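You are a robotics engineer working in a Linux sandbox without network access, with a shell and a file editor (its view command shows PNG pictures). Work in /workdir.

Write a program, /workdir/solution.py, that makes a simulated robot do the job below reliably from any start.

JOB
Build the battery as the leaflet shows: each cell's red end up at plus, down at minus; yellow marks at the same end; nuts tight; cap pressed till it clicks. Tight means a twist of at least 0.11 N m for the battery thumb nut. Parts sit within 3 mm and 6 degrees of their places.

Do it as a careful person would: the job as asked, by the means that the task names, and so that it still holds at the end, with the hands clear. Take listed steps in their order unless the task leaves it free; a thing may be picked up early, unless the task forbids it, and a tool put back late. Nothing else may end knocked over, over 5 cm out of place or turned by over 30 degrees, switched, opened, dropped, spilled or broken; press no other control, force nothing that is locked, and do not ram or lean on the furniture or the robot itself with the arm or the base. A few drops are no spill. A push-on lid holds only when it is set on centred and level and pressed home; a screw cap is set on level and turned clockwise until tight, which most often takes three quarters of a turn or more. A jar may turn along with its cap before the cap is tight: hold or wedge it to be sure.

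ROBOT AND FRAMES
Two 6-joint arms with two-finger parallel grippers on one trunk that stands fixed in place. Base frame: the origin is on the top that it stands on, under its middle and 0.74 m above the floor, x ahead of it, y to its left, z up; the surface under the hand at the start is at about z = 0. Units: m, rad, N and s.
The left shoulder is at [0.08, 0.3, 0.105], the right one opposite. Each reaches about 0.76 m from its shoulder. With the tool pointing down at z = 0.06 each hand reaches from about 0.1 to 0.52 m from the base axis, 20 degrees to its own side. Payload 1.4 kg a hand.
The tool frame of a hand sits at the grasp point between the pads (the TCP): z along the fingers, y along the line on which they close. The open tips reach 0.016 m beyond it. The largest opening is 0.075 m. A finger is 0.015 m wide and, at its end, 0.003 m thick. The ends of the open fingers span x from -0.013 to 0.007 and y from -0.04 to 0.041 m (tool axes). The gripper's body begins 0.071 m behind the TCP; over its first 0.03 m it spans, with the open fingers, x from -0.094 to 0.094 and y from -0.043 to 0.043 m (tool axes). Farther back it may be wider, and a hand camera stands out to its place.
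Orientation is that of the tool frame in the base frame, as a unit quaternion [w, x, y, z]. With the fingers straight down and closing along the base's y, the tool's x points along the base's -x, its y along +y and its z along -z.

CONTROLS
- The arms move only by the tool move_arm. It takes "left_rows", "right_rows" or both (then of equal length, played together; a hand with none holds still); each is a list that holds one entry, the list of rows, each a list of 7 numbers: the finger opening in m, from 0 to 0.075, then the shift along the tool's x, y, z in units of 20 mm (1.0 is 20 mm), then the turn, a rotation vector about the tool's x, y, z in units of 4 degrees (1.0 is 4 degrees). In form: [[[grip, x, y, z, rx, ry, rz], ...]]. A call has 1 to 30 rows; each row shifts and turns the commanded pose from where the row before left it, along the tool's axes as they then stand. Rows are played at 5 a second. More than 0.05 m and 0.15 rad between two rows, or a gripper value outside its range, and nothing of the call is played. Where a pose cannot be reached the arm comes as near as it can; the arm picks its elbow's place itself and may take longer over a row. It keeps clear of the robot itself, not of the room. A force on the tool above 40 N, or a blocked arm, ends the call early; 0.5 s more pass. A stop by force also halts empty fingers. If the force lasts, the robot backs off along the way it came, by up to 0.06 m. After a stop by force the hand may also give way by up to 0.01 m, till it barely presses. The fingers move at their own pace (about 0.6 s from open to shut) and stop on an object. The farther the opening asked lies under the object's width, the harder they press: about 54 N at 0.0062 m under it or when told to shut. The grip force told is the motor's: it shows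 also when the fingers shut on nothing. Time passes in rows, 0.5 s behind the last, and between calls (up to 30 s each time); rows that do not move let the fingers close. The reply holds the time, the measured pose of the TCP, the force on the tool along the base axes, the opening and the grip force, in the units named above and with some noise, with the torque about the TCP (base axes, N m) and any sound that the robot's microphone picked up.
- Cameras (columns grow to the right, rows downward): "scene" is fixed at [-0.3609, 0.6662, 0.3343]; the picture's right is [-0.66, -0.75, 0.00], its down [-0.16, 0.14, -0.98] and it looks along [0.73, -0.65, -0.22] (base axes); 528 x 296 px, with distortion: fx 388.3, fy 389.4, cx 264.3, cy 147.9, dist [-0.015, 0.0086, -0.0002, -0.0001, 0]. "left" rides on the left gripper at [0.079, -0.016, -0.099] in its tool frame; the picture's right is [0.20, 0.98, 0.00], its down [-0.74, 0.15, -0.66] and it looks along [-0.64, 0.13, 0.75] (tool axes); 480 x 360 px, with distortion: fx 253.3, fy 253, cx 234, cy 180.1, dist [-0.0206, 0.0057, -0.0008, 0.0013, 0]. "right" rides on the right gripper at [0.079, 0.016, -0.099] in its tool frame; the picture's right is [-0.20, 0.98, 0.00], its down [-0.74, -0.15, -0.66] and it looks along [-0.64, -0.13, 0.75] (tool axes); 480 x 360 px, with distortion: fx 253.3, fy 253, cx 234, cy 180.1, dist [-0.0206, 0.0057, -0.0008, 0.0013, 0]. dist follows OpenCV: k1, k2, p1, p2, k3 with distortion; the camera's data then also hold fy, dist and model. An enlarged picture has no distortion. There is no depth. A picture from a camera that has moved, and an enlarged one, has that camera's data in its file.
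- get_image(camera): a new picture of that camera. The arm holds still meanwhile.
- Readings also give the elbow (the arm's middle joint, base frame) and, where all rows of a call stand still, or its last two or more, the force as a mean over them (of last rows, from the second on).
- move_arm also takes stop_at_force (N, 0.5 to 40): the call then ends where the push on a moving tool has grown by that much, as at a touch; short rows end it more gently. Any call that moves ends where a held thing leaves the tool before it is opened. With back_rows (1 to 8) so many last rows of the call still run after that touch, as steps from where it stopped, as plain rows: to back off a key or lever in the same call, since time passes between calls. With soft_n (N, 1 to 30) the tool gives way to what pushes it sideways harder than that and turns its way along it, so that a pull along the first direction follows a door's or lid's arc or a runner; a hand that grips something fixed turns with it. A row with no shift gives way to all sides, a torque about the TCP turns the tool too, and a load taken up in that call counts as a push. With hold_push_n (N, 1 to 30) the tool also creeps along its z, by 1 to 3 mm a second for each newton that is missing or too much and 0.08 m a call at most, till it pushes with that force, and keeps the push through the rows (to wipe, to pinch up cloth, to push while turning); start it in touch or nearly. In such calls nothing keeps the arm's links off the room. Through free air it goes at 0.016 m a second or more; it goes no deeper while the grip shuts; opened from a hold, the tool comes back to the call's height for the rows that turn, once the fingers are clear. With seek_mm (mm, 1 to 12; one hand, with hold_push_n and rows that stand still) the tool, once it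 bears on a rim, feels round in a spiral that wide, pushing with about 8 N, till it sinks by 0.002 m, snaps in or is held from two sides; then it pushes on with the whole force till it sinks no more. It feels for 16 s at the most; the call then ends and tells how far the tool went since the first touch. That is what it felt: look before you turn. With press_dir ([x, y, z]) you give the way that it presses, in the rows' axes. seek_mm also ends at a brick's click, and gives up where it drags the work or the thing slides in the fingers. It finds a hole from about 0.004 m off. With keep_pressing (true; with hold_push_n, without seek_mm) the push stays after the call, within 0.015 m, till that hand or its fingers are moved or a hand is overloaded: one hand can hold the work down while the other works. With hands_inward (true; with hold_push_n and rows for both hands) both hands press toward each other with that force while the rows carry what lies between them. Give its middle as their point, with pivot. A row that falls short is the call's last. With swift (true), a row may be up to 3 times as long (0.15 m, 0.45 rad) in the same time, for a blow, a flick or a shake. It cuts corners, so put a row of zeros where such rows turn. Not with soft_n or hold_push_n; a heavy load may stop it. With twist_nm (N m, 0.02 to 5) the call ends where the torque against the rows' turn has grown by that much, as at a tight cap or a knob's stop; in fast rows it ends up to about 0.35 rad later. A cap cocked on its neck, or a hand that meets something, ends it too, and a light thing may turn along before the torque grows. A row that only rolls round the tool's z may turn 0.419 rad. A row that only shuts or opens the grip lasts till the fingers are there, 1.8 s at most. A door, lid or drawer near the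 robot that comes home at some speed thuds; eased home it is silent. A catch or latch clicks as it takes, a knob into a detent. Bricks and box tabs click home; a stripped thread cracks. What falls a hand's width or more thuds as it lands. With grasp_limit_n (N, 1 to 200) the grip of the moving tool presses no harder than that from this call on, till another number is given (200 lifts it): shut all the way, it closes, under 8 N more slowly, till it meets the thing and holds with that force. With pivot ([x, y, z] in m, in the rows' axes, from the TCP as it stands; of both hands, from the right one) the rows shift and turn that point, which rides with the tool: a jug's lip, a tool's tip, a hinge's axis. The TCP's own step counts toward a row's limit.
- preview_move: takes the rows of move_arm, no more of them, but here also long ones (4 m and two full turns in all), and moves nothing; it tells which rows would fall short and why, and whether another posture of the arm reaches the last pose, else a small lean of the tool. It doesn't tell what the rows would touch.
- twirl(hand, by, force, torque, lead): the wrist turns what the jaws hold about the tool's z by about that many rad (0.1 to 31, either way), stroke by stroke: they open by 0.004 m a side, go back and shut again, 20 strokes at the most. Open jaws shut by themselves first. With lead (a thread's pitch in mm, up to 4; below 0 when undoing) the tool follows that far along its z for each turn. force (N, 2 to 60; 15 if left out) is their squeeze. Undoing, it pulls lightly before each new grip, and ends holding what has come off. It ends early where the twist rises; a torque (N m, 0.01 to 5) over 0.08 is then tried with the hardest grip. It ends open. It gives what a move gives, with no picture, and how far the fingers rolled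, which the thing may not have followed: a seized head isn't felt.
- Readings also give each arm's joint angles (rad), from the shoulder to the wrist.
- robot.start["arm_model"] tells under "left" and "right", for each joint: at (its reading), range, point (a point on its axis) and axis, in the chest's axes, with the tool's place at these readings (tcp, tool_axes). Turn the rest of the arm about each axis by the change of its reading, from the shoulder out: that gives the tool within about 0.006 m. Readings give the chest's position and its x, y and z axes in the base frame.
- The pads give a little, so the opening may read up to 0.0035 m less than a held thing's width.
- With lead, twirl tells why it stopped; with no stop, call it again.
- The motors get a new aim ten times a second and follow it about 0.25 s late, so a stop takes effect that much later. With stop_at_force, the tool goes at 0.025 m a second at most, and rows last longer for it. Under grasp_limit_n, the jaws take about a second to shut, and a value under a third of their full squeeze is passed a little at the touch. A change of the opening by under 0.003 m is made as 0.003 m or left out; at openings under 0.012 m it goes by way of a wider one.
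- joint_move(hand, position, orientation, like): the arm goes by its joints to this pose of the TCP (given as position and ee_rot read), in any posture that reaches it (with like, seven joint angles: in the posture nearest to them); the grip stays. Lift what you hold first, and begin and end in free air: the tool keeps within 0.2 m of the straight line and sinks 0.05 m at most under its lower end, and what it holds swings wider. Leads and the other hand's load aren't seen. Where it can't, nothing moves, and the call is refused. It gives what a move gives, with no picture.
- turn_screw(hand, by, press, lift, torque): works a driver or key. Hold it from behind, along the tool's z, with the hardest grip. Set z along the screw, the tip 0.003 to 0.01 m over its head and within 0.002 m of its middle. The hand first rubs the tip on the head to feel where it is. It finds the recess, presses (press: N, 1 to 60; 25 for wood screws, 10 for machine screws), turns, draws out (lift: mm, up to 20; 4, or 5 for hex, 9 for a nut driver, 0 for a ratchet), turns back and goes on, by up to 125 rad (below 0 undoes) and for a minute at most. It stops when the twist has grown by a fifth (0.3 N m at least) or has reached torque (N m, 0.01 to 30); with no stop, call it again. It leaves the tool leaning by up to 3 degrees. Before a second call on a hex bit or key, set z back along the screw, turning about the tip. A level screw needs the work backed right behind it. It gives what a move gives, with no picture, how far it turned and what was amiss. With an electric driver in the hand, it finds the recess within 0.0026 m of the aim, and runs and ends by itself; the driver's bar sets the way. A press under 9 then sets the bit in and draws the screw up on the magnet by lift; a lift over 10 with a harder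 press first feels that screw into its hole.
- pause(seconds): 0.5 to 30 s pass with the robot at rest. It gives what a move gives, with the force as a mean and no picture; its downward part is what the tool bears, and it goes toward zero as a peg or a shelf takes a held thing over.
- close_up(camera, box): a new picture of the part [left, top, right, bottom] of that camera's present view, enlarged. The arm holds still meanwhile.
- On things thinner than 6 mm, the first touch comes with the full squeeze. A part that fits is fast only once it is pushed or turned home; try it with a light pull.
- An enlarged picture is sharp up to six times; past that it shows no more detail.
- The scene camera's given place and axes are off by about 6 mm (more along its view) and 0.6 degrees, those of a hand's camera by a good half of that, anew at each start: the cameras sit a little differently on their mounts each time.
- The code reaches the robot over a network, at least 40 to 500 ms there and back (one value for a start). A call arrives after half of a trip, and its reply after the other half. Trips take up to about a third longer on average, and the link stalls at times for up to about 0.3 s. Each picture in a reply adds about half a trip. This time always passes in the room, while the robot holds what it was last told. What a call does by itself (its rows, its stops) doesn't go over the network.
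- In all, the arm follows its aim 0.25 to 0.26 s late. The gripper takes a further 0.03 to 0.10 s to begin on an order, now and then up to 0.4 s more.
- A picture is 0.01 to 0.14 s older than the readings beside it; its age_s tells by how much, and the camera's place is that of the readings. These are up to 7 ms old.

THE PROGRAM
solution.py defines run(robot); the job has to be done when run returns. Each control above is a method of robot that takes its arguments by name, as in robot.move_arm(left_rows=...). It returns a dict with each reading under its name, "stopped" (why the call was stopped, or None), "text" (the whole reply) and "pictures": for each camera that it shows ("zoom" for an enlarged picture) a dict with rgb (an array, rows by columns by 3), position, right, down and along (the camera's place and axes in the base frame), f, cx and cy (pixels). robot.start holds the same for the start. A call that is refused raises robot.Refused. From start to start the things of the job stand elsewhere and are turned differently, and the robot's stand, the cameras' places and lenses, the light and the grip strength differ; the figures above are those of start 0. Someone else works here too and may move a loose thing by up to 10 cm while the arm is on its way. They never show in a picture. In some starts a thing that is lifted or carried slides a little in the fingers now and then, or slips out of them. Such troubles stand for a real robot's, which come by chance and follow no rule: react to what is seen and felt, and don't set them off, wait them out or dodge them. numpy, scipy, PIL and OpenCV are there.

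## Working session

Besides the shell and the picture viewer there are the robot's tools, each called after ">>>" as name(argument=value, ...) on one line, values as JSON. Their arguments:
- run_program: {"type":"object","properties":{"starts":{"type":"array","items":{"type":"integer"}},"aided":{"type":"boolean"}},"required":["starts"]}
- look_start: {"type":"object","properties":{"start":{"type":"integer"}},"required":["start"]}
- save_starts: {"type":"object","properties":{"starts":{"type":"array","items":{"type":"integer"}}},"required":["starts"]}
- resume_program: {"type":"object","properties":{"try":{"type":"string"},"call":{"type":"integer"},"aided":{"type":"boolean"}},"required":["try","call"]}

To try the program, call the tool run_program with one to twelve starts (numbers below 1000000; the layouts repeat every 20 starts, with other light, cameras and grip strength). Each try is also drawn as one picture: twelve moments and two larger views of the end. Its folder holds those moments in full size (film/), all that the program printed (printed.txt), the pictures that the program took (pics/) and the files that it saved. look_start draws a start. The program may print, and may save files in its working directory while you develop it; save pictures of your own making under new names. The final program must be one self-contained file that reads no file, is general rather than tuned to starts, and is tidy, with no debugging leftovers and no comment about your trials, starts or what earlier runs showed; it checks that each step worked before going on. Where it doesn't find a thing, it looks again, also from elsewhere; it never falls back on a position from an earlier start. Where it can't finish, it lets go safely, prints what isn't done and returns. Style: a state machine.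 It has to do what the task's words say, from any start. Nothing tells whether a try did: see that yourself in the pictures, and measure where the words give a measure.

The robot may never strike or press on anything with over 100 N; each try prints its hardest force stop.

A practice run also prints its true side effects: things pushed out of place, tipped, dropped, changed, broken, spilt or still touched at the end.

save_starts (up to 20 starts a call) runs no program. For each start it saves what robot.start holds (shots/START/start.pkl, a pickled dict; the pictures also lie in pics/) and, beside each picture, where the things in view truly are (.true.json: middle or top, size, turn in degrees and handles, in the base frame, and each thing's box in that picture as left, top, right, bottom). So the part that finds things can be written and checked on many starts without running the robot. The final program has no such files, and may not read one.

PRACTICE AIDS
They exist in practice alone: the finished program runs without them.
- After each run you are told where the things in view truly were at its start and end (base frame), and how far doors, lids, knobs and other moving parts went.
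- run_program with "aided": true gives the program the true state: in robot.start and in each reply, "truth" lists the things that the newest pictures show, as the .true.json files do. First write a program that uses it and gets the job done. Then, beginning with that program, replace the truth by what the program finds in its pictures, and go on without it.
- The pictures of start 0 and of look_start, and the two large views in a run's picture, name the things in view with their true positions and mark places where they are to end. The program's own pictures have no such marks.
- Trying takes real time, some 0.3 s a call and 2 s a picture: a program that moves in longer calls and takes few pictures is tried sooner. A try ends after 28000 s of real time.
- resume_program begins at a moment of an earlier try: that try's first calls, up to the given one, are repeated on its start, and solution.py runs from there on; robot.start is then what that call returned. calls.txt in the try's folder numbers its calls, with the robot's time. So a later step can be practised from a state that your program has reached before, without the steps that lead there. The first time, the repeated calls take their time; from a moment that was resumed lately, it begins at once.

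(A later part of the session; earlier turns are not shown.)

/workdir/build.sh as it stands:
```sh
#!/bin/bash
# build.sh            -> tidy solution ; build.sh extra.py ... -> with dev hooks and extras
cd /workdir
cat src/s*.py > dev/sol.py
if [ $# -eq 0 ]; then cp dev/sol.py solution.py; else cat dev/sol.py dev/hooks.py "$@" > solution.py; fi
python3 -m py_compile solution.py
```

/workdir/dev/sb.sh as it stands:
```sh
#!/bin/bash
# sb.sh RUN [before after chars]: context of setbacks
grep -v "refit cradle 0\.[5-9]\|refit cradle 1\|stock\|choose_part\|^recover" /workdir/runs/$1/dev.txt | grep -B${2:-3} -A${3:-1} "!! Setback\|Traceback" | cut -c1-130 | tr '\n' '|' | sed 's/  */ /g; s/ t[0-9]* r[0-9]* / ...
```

```bash
cd /workdir && ./build.sh /dev/null && awk 'length>120' src/*.py | wc -l && cat dev/hooks.py
```

```text
0


# ---- dev only
import pickle, time, os, sys, traceback, functools
np.set_printoptions(precision=4,suppress=True,linewidth=200)
LOGF=open('dev.txt','w'); T0=time.time(); REC=[None]
def say(*a): print(*a,file=LOGF,flush=True)
def r1(v,s=MM,d=1): return np.round(np.asarray(v)/s,d).tolist()
class Rec:
    def __init__(s,robot,n0=0): s.r=robot; s.log=[('start',{},robot.start)]; s.start=robot.start; s.Refused=robot.Refused; s.truth=None; s.n=n0; s.views=[]; REC[0]=s
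    def __getattr__(s,n):
        if n.startswith('__'): raise AttributeError(n)
        def f(**k):
            s.n+=1
            try: r=getattr(s.r,n)(**k)
            except s.Refused as e:
                s.log.append((n,k,{'refused':str(e)})); say('  REFUSED',s.n,e); raise
            s.log.append((n,k,r)); s.truth=r.get('truth',s.truth)
            opts={a:b for a,b in k.items() if not a.endswith('_rows') and a not in('camera','box')}
            extra={a:b for a,b in r.items() if b and not a.startswith(('left','right','chest')) and a not in('t','pictures','truth','text')}
            if 'torque grew' in str(extra): extra={}
            if extra or (opts and list(opts) not in (['stop_at_force'],['twist_nm'])): say('   #%d'%s.n,n,opts,str(extra)[:330])
            return r
        return f
    def save(s): pickle.dump(s.log,open('log.pkl','wb'))
KINDS={k.name:k for k in globals().copy().values() if isinstance(k,Kind)}
class Pk(pickle.Pickler):
    def persistent_id(s,o):
        if isinstance(o,Kind): return ('kind',o.name)
        if isinstance(o,Rec): return ('rec',)
        if isinstance(o,Step): return ('step',STEPS.index(o))
        if isinstance(o,View): return ('none',)
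        if isinstance(o,type) and globals().get(o.__name__) is o: return ('class',o.__name__)
class Upk(pickle.Unpickler):
    def persistent_load(s,p): return KINDS[p[1]] if p[0]=='kind' else STEPS[p[1]] if p[0]=='step' else REC[0] if p[0]=='rec' else globals()[p[1]] if p[0]=='class' else None
def dump(o,f):
    with open(f,'wb') as h: Pk(h,protocol=4).dump(o)
def wrap(cls,name,before=None,after=None):
    f=getattr(cls,name)
    @functools.wraps(f)
    def g(*a,**k):
        if before: before(*a,**k)
        r=f(*a,**k)
        if after: after(r,*a,**k)
        return r
    setattr(cls,name,g)
def print(*a,**k):
    import builtins
    if 'file' not in k: say('  !!',*a)
    if 'file' not in k and sys.exc_info()[0] not in (None,Setback): say(traceback.format_exc()); builtins.print('EXCEPTION',a[0])
    if 'file' in k or not str(a[0]).startswith('Setback') or LOUD: builtins.print(*a,**k)
    else:
        SB.append(a[0])
        if len(SB)>=STOP[0] and len(set(SB[-STOP[0]:]))==1: builtins.print('ABORT',a[0]); raise Abort
class Abort(BaseException): pass
LOUD=0; SB=[]; STOP=[5]
def _state(name):
    def before(job):
        rec=REC[0]
        say('%s #%d t%.0f r%.0f'%(name,rec.n,job.link.reading['t'],time.time()-T0),job.step.name if job.step and name in('choose_part',) else '')
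        if name not in('survey',):
            os.makedirs('ck',exist_ok=True); rd=job.link.reading; job.link.reading=None; gr=job.eyes.green; job.eyes.green=(gr*100).astype(np.int8); tr=job.__dict__.pop('state',None)
            dump((job,name),'ck/%d.pkl'%rec.n); job.link.reading=rd; job.eyes.green=gr
            if tr: job.state=tr
    wrap(Job,name,before)
FITS=[]
wrap(Fit,'__init__',after=lambda r,f,*a,**k: FITS.append(f) or (len(FITS)>20 and FITS.pop(0)))
def _refit(r,eyes,view,things,pivot,*sp):
    f=FITS[-1]; say('   #%d refit %s %.2f n%d'%(REC[0].n,things[0].kind.name.split()[-1],r,f.count),r1(f.step[:3]),r1(f.step[3:6],DEG),'wide' if len(FITS)>1 and FITS[-2].things is things else '')
    REC[0].views.append((REC[0].n,things[0].kind.name,view.tool.copy(),view.pose.copy(),view.arm.gap,[(t.kind.name,t.pose.copy(),t in things) for t in eyes.room.things]))
wrap(Eyes,'refit',after=_refit)
wrap(Planner,'plan',after=lambda w,p,t,g,**k: w and say('   plan',t.kind.name,' '.join('%s%.0f(%.0f,%.0f)'%(x.arm.side[0],180-lean(x.tool)/DEG,*x.place.pose[:2,3]*100) for x in w)))
wrap(Eyes,'search',after=lambda r,e,*a,**k: say('   stock',' '.join('%s(%.0f,%.0f,%.0f)%.2f'%(t.kind.name.split()[-1],*t.middle/MM,getattr(t,"merit",0)) for t in e.room.things),'lacking',[k.name for k in e.lacking()]))
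RESUME=None
def FIX(job): pass
def run(robot):
    for n in [n for n,f in vars(Job).items() if n in STATES]: _state(n)
    rec=Rec(robot,RESUME[1] if RESUME else 0)
    try:
        if RESUME:
            import io,base64,zlib
            job,name=Upk(io.BytesIO(zlib.decompress(base64.b64decode(RESUME[2])))).load(); job.link.reading=robot.start; job.eyes.wide_views=[]; job.__dict__.setdefault('put_off',[]); job.__dict__.setdefault('bedded',set()); job.eyes.green=job.eyes.green.astype(np.float32)/100; FIX(job)
            job.run(getattr(job,RESUME[0] or name))
        else: job=Job(rec); job.run()
    except Abort: pass
    except Exception: say(traceback.format_exc()); print('CRASH')
    finally: __import__('builtins').print(len(SB),'setbacks'); rec.save(); pickle.dump(rec.views,open('views.pkl','wb')); say('end #%d r%.0f'%(rec.n,time.time()-T0))
STATES='free examine right prise survey place_cradle calibrate take_stock choose_part take carry insert recover tighten press check finish give_up release start_thread run_down bed_down gauge'.split()
def _sink(r,arm,*a,**k): say('   sink left',r1(r),'F',arm.link.reading[arm.side+'_contact_force'][2])
wrap(Arm,'sink',after=_sink)
def _fr0(arm,*a):
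    SP[:]=[arm,arm.pose,[]]
def _fr1(r,arm,*a):
    say('   spiral',r,len(SP[2])-1,SP[2][:-1] if SPV else SP[2][-2]); SP[0]=None
SP=[None]*3; SPV=0
wrap(Arm,'feel_round',_fr0,_fr1)
wrap(Arm,'move',after=lambda r,arm,*a: SP[0] is arm and SP[2].append(r1(arm.pose[:3,3]-SP[1][:3,3])+[arm.link.reading[arm.side+'_contact_force'][2]]))
wrap(Eyes,'gauge_hold',before=lambda e,arm,d: say('   gauge',r1(d),'F',arm.link.reading[arm.side+'_contact_force'][2]))
def _stroke(r,h,arm,axis,stroke,*a):
    if stroke is not WIND_BACK: say('   ','creep' if stroke is CREEP else 'bed' if stroke is BED else 'run',round(r[0],2),'STOP' if r[1] else '')
wrap(Hands,'turn',after=_stroke)
def _hold(f,eyes,arm):
    say('   #%d hold %s %.2f n%d'%(REC[0].n,arm.held.kind.name.split()[-1],f.support,f.count),r1(f.step[:3]),r1(f.step[3:6],DEG),'' if f.things[0] is arm.held else 'slid')
    view=VIEW[0]; REC[0].views.append((REC[0].n,arm.held.kind.name,view.tool.copy(),view.pose.copy(),arm.gap,[(t.kind.name,t.pose.copy(),t is arm.held) for t in eyes.room.things]))
wrap(Eyes,'measure_hold',after=_hold)
VIEW=[None]
wrap(Eyes,'shoot',after=lambda v,*a,**k: VIEW.__setitem__(0,v))
def _desc(t): return t and '%s %.2f at %s lean %.0f'%(t.kind.name,t.merit,r1(t.middle,d=0),lean(t.pose)/DEG)
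wrap(Eyes,'examine',after=lambda t,e,k,spot,*a: say('   #%d examined'%REC[0].n,r1(spot,d=0),_desc(t)))
wrap(Planner,'way_to_right',after=lambda w,p,t: w and say('   way',t.kind.name,' '.join('%s%.0f/%.0f(%.0f,%.0f)'%(x.arm.side[0],180-lean(x.tool)/DEG,x.width/MM,*x.place.pose[:2,3]*100) for x in w)))
wrap(Planner,'stance_to_nudge',after=lambda w,p,t: say('   nudge',w and (w.arm.side,r1(w.tool[:3,3]),round(180-lean(w.tool)/DEG),r1(w.place.offsets[-1]))))
```

>>> run_program(starts=[173,174,175,177,178,179,168])

```text
start 173: the program ran to its end; ended at 2261 s after 1796 calls; force stops 0; side effects: none; picture: runs/071_start173/film.png
truly, at the start (base frame, m): cell cradle middle [0.34, 0.096, 0.048], turned 69.0 degrees; round cell middle [0.253, 0.334, 0.039], turned 53.0 degrees; round cell middle [0.315, 0.371, 0.039], turned 88.0 degrees; round cell middle [0.272, 0.295, 0.039], turned -90.0 degrees; round cell middle [0.332, 0.295, 0.039], turned -90.0 degrees; round cell middle [0.257, 0.258, 0.039], turned -27.0 degrees; round cell middle [0.332, 0.238, 0.039], turned -90.0 degrees; top holder middle [0.272, -0.13, 0.011], turned -90.0 degrees; terminal block middle [0.267, -0.234, 0.015], turned 93.0 degrees; battery cover middle [0.362, -0.13, 0.009], turned -90.0 degrees; battery thumb nut middle [0.367, -0.235, 0.01], turned 29.0 degrees; battery thumb nut middle [0.411, -0.32, 0.006], turned -119.0 degrees; dust cap middle [0.374, -0.287, 0.011], turned -98.0 degrees; cell tray middle [0.294, 0.295, 0.01], turned -90.0 degrees; battery kit tray middle [0.304, -0.18, 0.005], turned -90.0 degrees; battery leaflet middle [0.539, 0.062, 0.133], turned -88.0 degrees
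truly, at the end (base frame, m): cell cradle middle [0.331, 0.106, 0.048], turned 44.0 degrees; round cell middle [0.34, 0.132, 0.039], turned -87.0 degrees; round cell middle [0.357, 0.115, 0.039], turned 125.0 degrees; round cell middle [0.304, 0.098, 0.039], turned -64.0 degrees; round cell middle [0.322, 0.115, 0.039], turned -102.0 degrees; top holder middle [0.331, 0.106, 0.074], turned 44.0 degrees; battery cover middle [0.331, 0.106, 0.086], turned 44.0 degrees; battery thumb nut middle [0.368, 0.142, 0.096], turned 1.0 degrees; battery thumb nut middle [0.293, 0.07, 0.096], turned -174.0 degrees; dust cap middle [0.347, 0.122, 0.098], turned 44.0 degrees; cell tray middle [0.294, 0.295, 0.01], turned -90.0 degrees; battery kit tray middle [0.304, -0.18, 0.005], turned -90.0 degrees; battery leaflet middle [0.539, 0.062, 0.133], turned -88.0 degrees
The battery is built.
5 setbacks

start 174: the program ran to its end; ended at 2678 s after 1635 calls; force stops 0; side effects: none; picture: runs/071_start174/film.png
truly, at the start (base frame, m): cell cradle middle [0.248, 0.118, 0.048], turned -175.0 degrees; round cell middle [0.222, 0.353, 0.039], turned -90.0 degrees; round cell middle [0.269, 0.376, 0.039], turned -123.0 degrees; round cell middle [0.246, 0.286, 0.039], turned -2.0 degrees; round cell middle [0.282, 0.295, 0.039], turned -90.0 degrees; round cell middle [0.2, 0.216, 0.039], turned 137.0 degrees; round cell middle [0.33, 0.251, 0.035], turned -81.0 degrees; link bar middle [0.154, -0.348, 0.005], turned 47.0 degrees; link bar middle [0.226, -0.265, 0.009], turned 88.0 degrees; top holder middle [0.217, -0.12, 0.011], turned -94.0 degrees; terminal block middle [0.259, -0.221, 0.015], turned -94.0 degrees; battery cover middle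 [0.306, -0.127, 0.009], turned -94.0 degrees; battery thumb nut middle [0.364, -0.202, 0.006], turned 163.0 degrees; battery thumb nut middle [0.314, -0.274, 0.01], turned -94.0 degrees; dust cap middle [0.256, -0.269, 0.011], turned -94.0 degrees; cell tray middle [0.244, 0.295, 0.01], turned -90.0 degrees
truly, at the end (base frame, m): cell cradle middle [0.248, 0.128, 0.048], turned 163.0 degrees; round cell middle [0.221, 0.123, 0.039], turned 70.0 degrees; round cell middle [0.252, 0.139, 0.039], turned -171.0 degrees; top holder middle [0.249, 0.128, 0.074], turned 162.0 degrees; battery cover middle [0.249, 0.128, 0.086], turned 162.0 degrees; battery thumb nut middle [0.199, 0.143, 0.096], turned 133.0 degrees; dust cap middle [0.227, 0.134, 0.098], turned 163.0 degrees; cell tray middle [0.244, 0.295, 0.01], turned -90.0 degrees; battery kit tray middle [0.245, -0.172, 0.005], turned -94.0 degrees; battery leaflet middle [0.515, 0.03, 0.133], turned -96.0 degrees
The battery is built.
1 setbacks

start 175: the program ran to its end; ended at 3000 s after 1709 calls; force stops 0; side effects: none; picture: runs/071_start175/film.png
truly, at the start (base frame, m): cell cradle middle [0.306, 0.128, 0.048], turned 137.0 degrees; round cell middle [0.272, 0.403, 0.039], turned -90.0 degrees; round cell middle [0.332, 0.403, 0.039], turned -90.0 degrees; round cell middle [0.272, 0.345, 0.039], turned -90.0 degrees; round cell middle [0.332, 0.345, 0.039], turned -90.0 degrees; round cell middle [0.272, 0.288, 0.039], turned -90.0 degrees; round cell middle [0.319, 0.265, 0.039], turned -113.0 degrees; link bar middle [0.241, -0.246, 0.009], turned 167.0 degrees; link bar middle [0.378, -0.184, 0.009], turned 29.0 degrees; top holder middle [0.272, -0.08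, 0.011], turned -90.0 degrees; terminal block middle [0.322, -0.178, 0.015], turned -90.0 degrees; battery cover middle [0.362, -0.08, 0.009], turned -90.0 degrees; battery thumb nut middle [0.328, -0.269, 0.006], turned -106.0 degrees; battery thumb nut middle [0.396, -0.227, 0.01], turned -123.0 degrees; dust cap middle [0.322, -0.226, 0.011], turned -90.0 degrees; cell tray middle [0.294, 0.345, 0.01], turned -90.0 degrees
truly, at the end (base frame, m): cell cradle middle [0.312, 0.134, 0.048], turned 120.0 degrees; round cell middle [0.31, 0.162, 0.039], turned -77.0 degrees; round cell middle [0.289, 0.15, 0.039], turned -101.0 degrees; round cell middle [0.313, 0.106, 0.039], turned -44.0 degrees; round cell middle [0.301, 0.128, 0.039], turned -113.0 degrees; top holder middle [0.312, 0.134, 0.074], turned 119.0 degrees; battery cover middle [0.312, 0.134, 0.086], turned 119.0 degrees; battery thumb nut middle [0.286, 0.179, 0.096], turned -49.0 degrees; dust cap middle [0.301, 0.154, 0.098], turned 120.0 degrees; cell tray middle [0.294, 0.345, 0.01], turned -90.0 degrees; battery kit tray middle [0.304, -0.13, 0.005], turned -90.0 degrees; battery leaflet middle [0.563, 0.091, 0.133], turned -85.0 degrees
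The battery is built.
3 setbacks

start 177: the program ran to its end; ended at 2218 s after 1499 calls; force stops 0; side effects: none; picture: runs/071_start177/film.png
truly, at the start (base frame, m): cell cradle middle [0.27, 0.195, 0.048], turned -124.0 degrees; round cell middle [0.297, 0.446, 0.039], turned 145.0 degrees; round cell middle [0.355, 0.435, 0.039], turned 11.0 degrees; round cell middle [0.272, 0.395, 0.039], turned -90.0 degrees; round cell middle [0.332, 0.395, 0.039], turned -90.0 degrees; round cell middle [0.248, 0.323, 0.039], turned -49.0 degrees; round cell middle [0.332, 0.338, 0.039], turned -90.0 degrees; link bar middle [0.228, -0.171, 0.009], turned 55.0 degrees; link bar middle [0.26, -0.14, 0.009], turned -86.0 degrees; top holder middle [0.256, -0.022, 0.011], turned -86.0 degrees; terminal block middle [0.312, -0.117, 0.015], turned -86.0 degrees; battery cover middle [0.346, -0.017, 0.009], turned -86.0 degrees; battery thumb nut middle [0.365, -0.132, 0.01], turned 143.0 degrees; battery thumb nut middle [0.387, -0.182, 0.01], turned -130.0 degrees; dust cap middle [0.315, -0.165, 0.011], turned -86.0 degrees; cell tray middle [0.294, 0.395, 0.01], turned -90.0 degrees
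truly, at the end (base frame, m): cell cradle middle [0.259, 0.207, 0.048], turned -147.0 degrees; round cell middle [0.245, 0.182, 0.039], turned 73.0 degrees; round cell middle [0.231, 0.203, 0.039], turned -106.0 degrees; top holder middle [0.259, 0.207, 0.074], turned -147.0 degrees; battery cover middle [0.259, 0.207, 0.086], turned -147.0 degrees; battery thumb nut middle [0.215, 0.178, 0.096], turned 140.0 degrees; battery thumb nut middle [0.302, 0.235, 0.096], turned 17.0 degrees; dust cap middle [0.24, 0.196, 0.098], turned -147.0 degrees; cell tray middle [0.294, 0.395, 0.01], turned -90.0 degrees; battery kit tray middle [0.291, -0.07, 0.005], turned -86.0 degrees
The battery is built.
0 setbacks

start 178: the program ran to its end; ended at 2015 s after 1601 calls; force stops 0; side effects: none; picture: runs/071_start178/film.png
truly, at the start (base frame, m): cell cradle middle [0.32, -0.192, 0.048], turned 20.0 degrees; round cell middle [0.075, -0.065, 0.035], turned 117.0 degrees; round cell middle [0.162, 0.024, 0.039], turned -45.0 degrees; round cell middle [0.136, -0.055, 0.039], turned -116.0 degrees; round cell middle [0.203, -0.016, 0.039], turned -45.0 degrees; round cell middle [0.201, -0.099, 0.039], turned -45.0 degrees; round cell middle [0.245, -0.087, 0.039], turned 150.0 degrees; link bar middle [0.392, -0.575, 0.005], turned -94.0 degrees; link bar middle [0.398, -0.298, 0.005], turned -139.0 degrees; top holder middle [0.461, -0.359, 0.011], turned -45.0 degrees; terminal block middle [0.621, -0.417, 0.015], turned 48.0 degrees; battery cover middle [0.525, -0.296, 0.009], turned -45.0 degrees; battery thumb nut middle [0.564, -0.407, 0.01], turned -155.0 degrees; battery thumb nut middle [0.641, -0.386, 0.01], turned -45.0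 degrees; dust cap middle [0.438, -0.418, 0.011], turned -156.0 degrees; cell tray middle [0.176, -0.043, 0.01], turned -45.0 degrees
truly, at the end (base frame, m): cell cradle middle [0.318, -0.2, 0.048], turned 3.0 degrees; round cell middle [0.344, -0.211, 0.039], turned 74.0 degrees; round cell middle [0.342, -0.186, 0.039], turned 40.0 degrees; round cell middle [0.294, -0.213, 0.039], turned -146.0 degrees; round cell middle [0.319, -0.212, 0.039], turned -53.0 degrees; top holder middle [0.318, -0.2, 0.074], turned 3.0 degrees; battery cover middle [0.318, -0.2, 0.086], turned 3.0 degrees; battery thumb nut middle [0.37, -0.198, 0.096], turned 89.0 degrees; battery thumb nut middle [0.266, -0.202, 0.096], turned 39.0 degrees; dust cap middle [0.34, -0.199, 0.098], turned -177.0 degrees; cell tray middle [0.176, -0.043, 0.01], turned -45.0 degrees; battery kit tray middle [0.519, -0.372, 0.005], turned -45.0 degrees
The battery is built.
5 setbacks

start 179: the program ran to its end; ended at 3030 s after 1918 calls; force stops 0; side effects: none; picture: runs/071_start179/film.png
truly, at the start (base frame, m): cell cradle middle [0.342, 0.233, 0.048], turned 46.0 degrees; round cell middle [0.272, 0.503, 0.039], turned -90.0 degrees; round cell middle [0.332, 0.503, 0.039], turned -90.0 degrees; round cell middle [0.253, 0.468, 0.039], turned 88.0 degrees; round cell middle [0.332, 0.445, 0.039], turned -90.0 degrees; round cell middle [0.272, 0.388, 0.039], turned -90.0 degrees; round cell middle [0.332, 0.388, 0.039], turned -90.0 degrees; link bar middle [0.081, -0.102, 0.005], turned 21.0 degrees; link bar middle [0.268, -0.098, 0.009], turned -90.0 degrees; top holder middle [0.251, 0.033, 0.011], turned 94.0 degrees; terminal block middle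 [0.424, -0.168, 0.011], turned -13.0 degrees; battery cover middle [0.362, 0.02, 0.009], turned -90.0 degrees; battery thumb nut middle [0.274, -0.147, 0.01], turned 172.0 degrees; battery thumb nut middle [0.381, -0.144, 0.01], turned -78.0 degrees; dust cap middle [0.377, -0.101, 0.011], turned -74.0 degrees; cell tray middle [0.294, 0.445, 0.01], turned -90.0 degrees
truly, at the end (base frame, m): cell cradle middle [0.345, 0.237, 0.048], turned 3.0 degrees; round cell middle [0.37, 0.225, 0.039], turned -148.0 degrees; round cell middle [0.37, 0.25, 0.039], turned -131.0 degrees; round cell middle [0.32, 0.223, 0.039], turned -138.0 degrees; round cell middle [0.32, 0.248, 0.039], turned -60.0 degrees; round cell middle [0.344, 0.249, 0.039], turned -165.0 degrees; top holder middle [0.344, 0.237, 0.074], turned 2.0 degrees; battery cover middle [0.344, 0.237, 0.086], turned 2.0 degrees; battery thumb nut middle [0.293, 0.234, 0.096], turned -47.0 degrees; battery thumb nut middle [0.397, 0.239, 0.096], turned 151.0 degrees; dust cap middle [0.366, 0.237, 0.098], turned -177.0 degrees; cell tray middle [0.294, 0.445, 0.01], turned -90.0 degrees; battery kit tray middle [0.304, -0.03, 0.005], turned -90.0 degrees
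The battery is built.
7 setbacks

start 168: the program ran to its end; ended at 2233 s after 1737 calls; force stops 0; side effects: none; picture: runs/071_start168/film.png
truly, at the start (base frame, m): round cell middle [0.2, 0.389, 0.039], turned -12.0 degrees; round cell middle [0.276, 0.427, 0.04], turned 127.0 degrees; round cell middle [0.222, 0.345, 0.039], turned -90.0 degrees; round cell middle [0.282, 0.345, 0.039], turned -90.0 degrees; round cell middle [0.192, 0.305, 0.039], turned 133.0 degrees; round cell middle [0.282, 0.287, 0.039], turned -90.0 degrees; link bar middle [0.218, -0.198, 0.009], turned -90.0 degrees; top holder middle [0.222, -0.08, 0.011], turned -90.0 degrees; terminal block middle [0.272, -0.178, 0.015], turned -90.0 degrees; battery cover middle [0.312, -0.08, 0.009], turned -90.0 degrees; battery thumb nut middle [0.35, -0.175, 0.01], turned 71.0 degrees; battery thumb nut middle [0.303, -0.213, 0.01], turned 99.0 degrees; dust cap middle [0.163, -0.103, 0.011], turned 98.0 degrees; cell tray middle [0.244, 0.345, 0.01], turned -90.0 degrees; battery leaflet middle [0.535, 0.137, 0.133], turned -90.0 degrees; battery kit tray middle [0.254, -0.13, 0.005], turned -90.0 degrees
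truly, at the end (base frame, m): top holder middle [0.246, 0.142, 0.074], turned 123.0 degrees; battery cover middle [0.246, 0.142, 0.086], turned 123.0 degrees; battery thumb nut middle [0.217, 0.186, 0.096], turned 121.0 degrees; battery thumb nut middle [0.274, 0.098, 0.096], turned -45.0 degrees; dust cap middle [0.234, 0.161, 0.098], turned 123.0 degrees; cell tray middle [0.245, 0.341, 0.01], turned -89.0 degrees; battery kit tray middle [0.254, -0.13, 0.005], turned -90.0 degrees; battery leaflet middle [0.544, 0.141, 0.133], turned -90.0 degrees
The battery is built.
4 setbacks
```

```bash
cd /workdir && for s in 173 174 175 177 178 179 168; do echo "== $s"; grep '!!' runs/071_start$s/dev.txt; done; ls runs/071_start168
```

```text
== 173
  !! Setback: the cell is no longer where it was.
  !! Setback: the left arm was stopped in row 5 (left hand): the held thing left the tool; the commanded pose is now the measured one.
  !! Setback: the cell has slipped out of the fingers.
  !! Setback: the cell 3 did not go in.
  !! Setback: the cell 3 did not go in.
  !! The battery is built.
== 174
  !! Setback: there is no free way for the left arm.
  !! The battery is built.
== 175
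  !! Setback: the cover is no longer where it was.
  !! Setback: the thumb nut has slid in the fingers.
  !! Setback: no way was found to bring the thumb nut to its place.
  !! The battery is built.
== 177
  !! The battery is built.
== 178
  !! Setback: the right arm was stopped in row 5 (right hand): the held thing left the tool; the commanded pose is now the measured one.
  !! Setback: the cell has slipped out of the fingers.
  !! Setback: the fingers missed the terminal block.
  !! Setback: the fingers missed the terminal block.
  !! Setback: the dust cap did not go in.
  !! The battery is built.
== 179
  !! Setback: the cell lies otherwise than was thought.
  !! Setback: the cell is no longer where it was.
  !! Setback: the left arm was stopped in row 4 (left hand): the held thing left the tool; the commanded pose is now the measured one.
  !! Setback: the top holder has slipped out of the fingers.
  !! Setback: the link bar is no longer where it was.
  !! Setback: the fingers missed the thumb nut.
  !! Setback: the dust cap did not go in.
  !! The battery is built.
== 168
  !! Setback: the cell lies otherwise than was thought.
  !! Setback: the left arm was kept from its goal.
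  !! Setback: the cell is no longer where it was.
  !! Setback: the cover is no longer where it was.
  !! The battery is built.
calls.txt
ck
dev.txt
film
film.png
log.pkl
pics
printed.txt
solution.py
views.pkl
```

View /workdir/runs/071_start168/film.png

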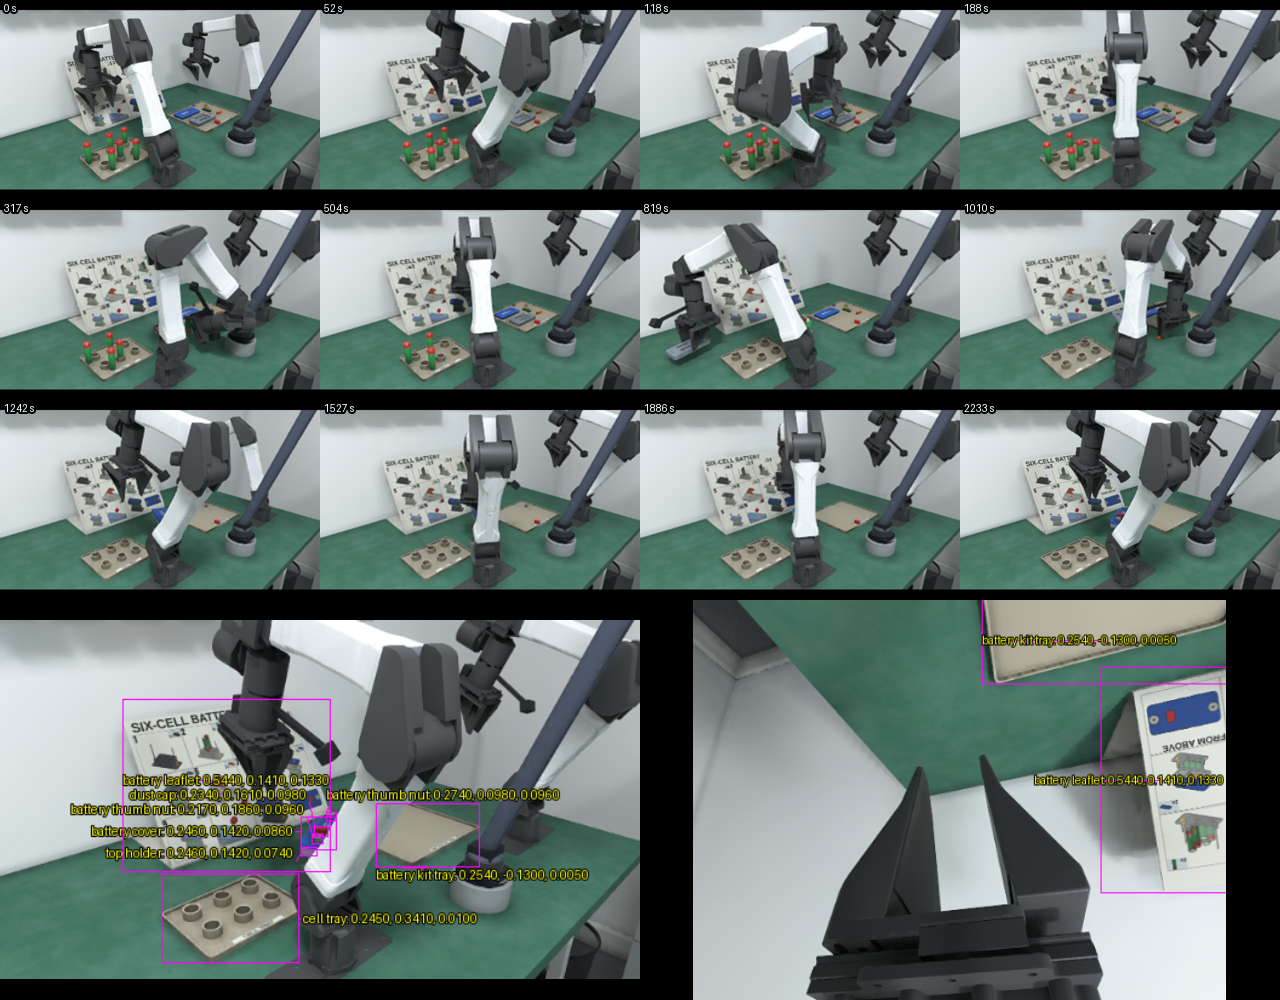

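```bash
cd /workdir && dev/sb.sh 071_start168 8 3 220 | head -70; cat runs/071_start168/printed.txt | tail -30
```

```text
check #534| #536 refit cell 0.96 n50 [-0.1, -0.0, 0.0] [-0.2, -0.3, 0.0] |take #536| plan cell l1(28,43) l0(23,16)| #539 refit cell 1.00 n107 [-1.3, 0.0, 0.1] [-0.4, 0.5, -0.2] | sink left 12.3 F -0.5|prise #551| #554 re

The battery is built.
4 setbacks
```

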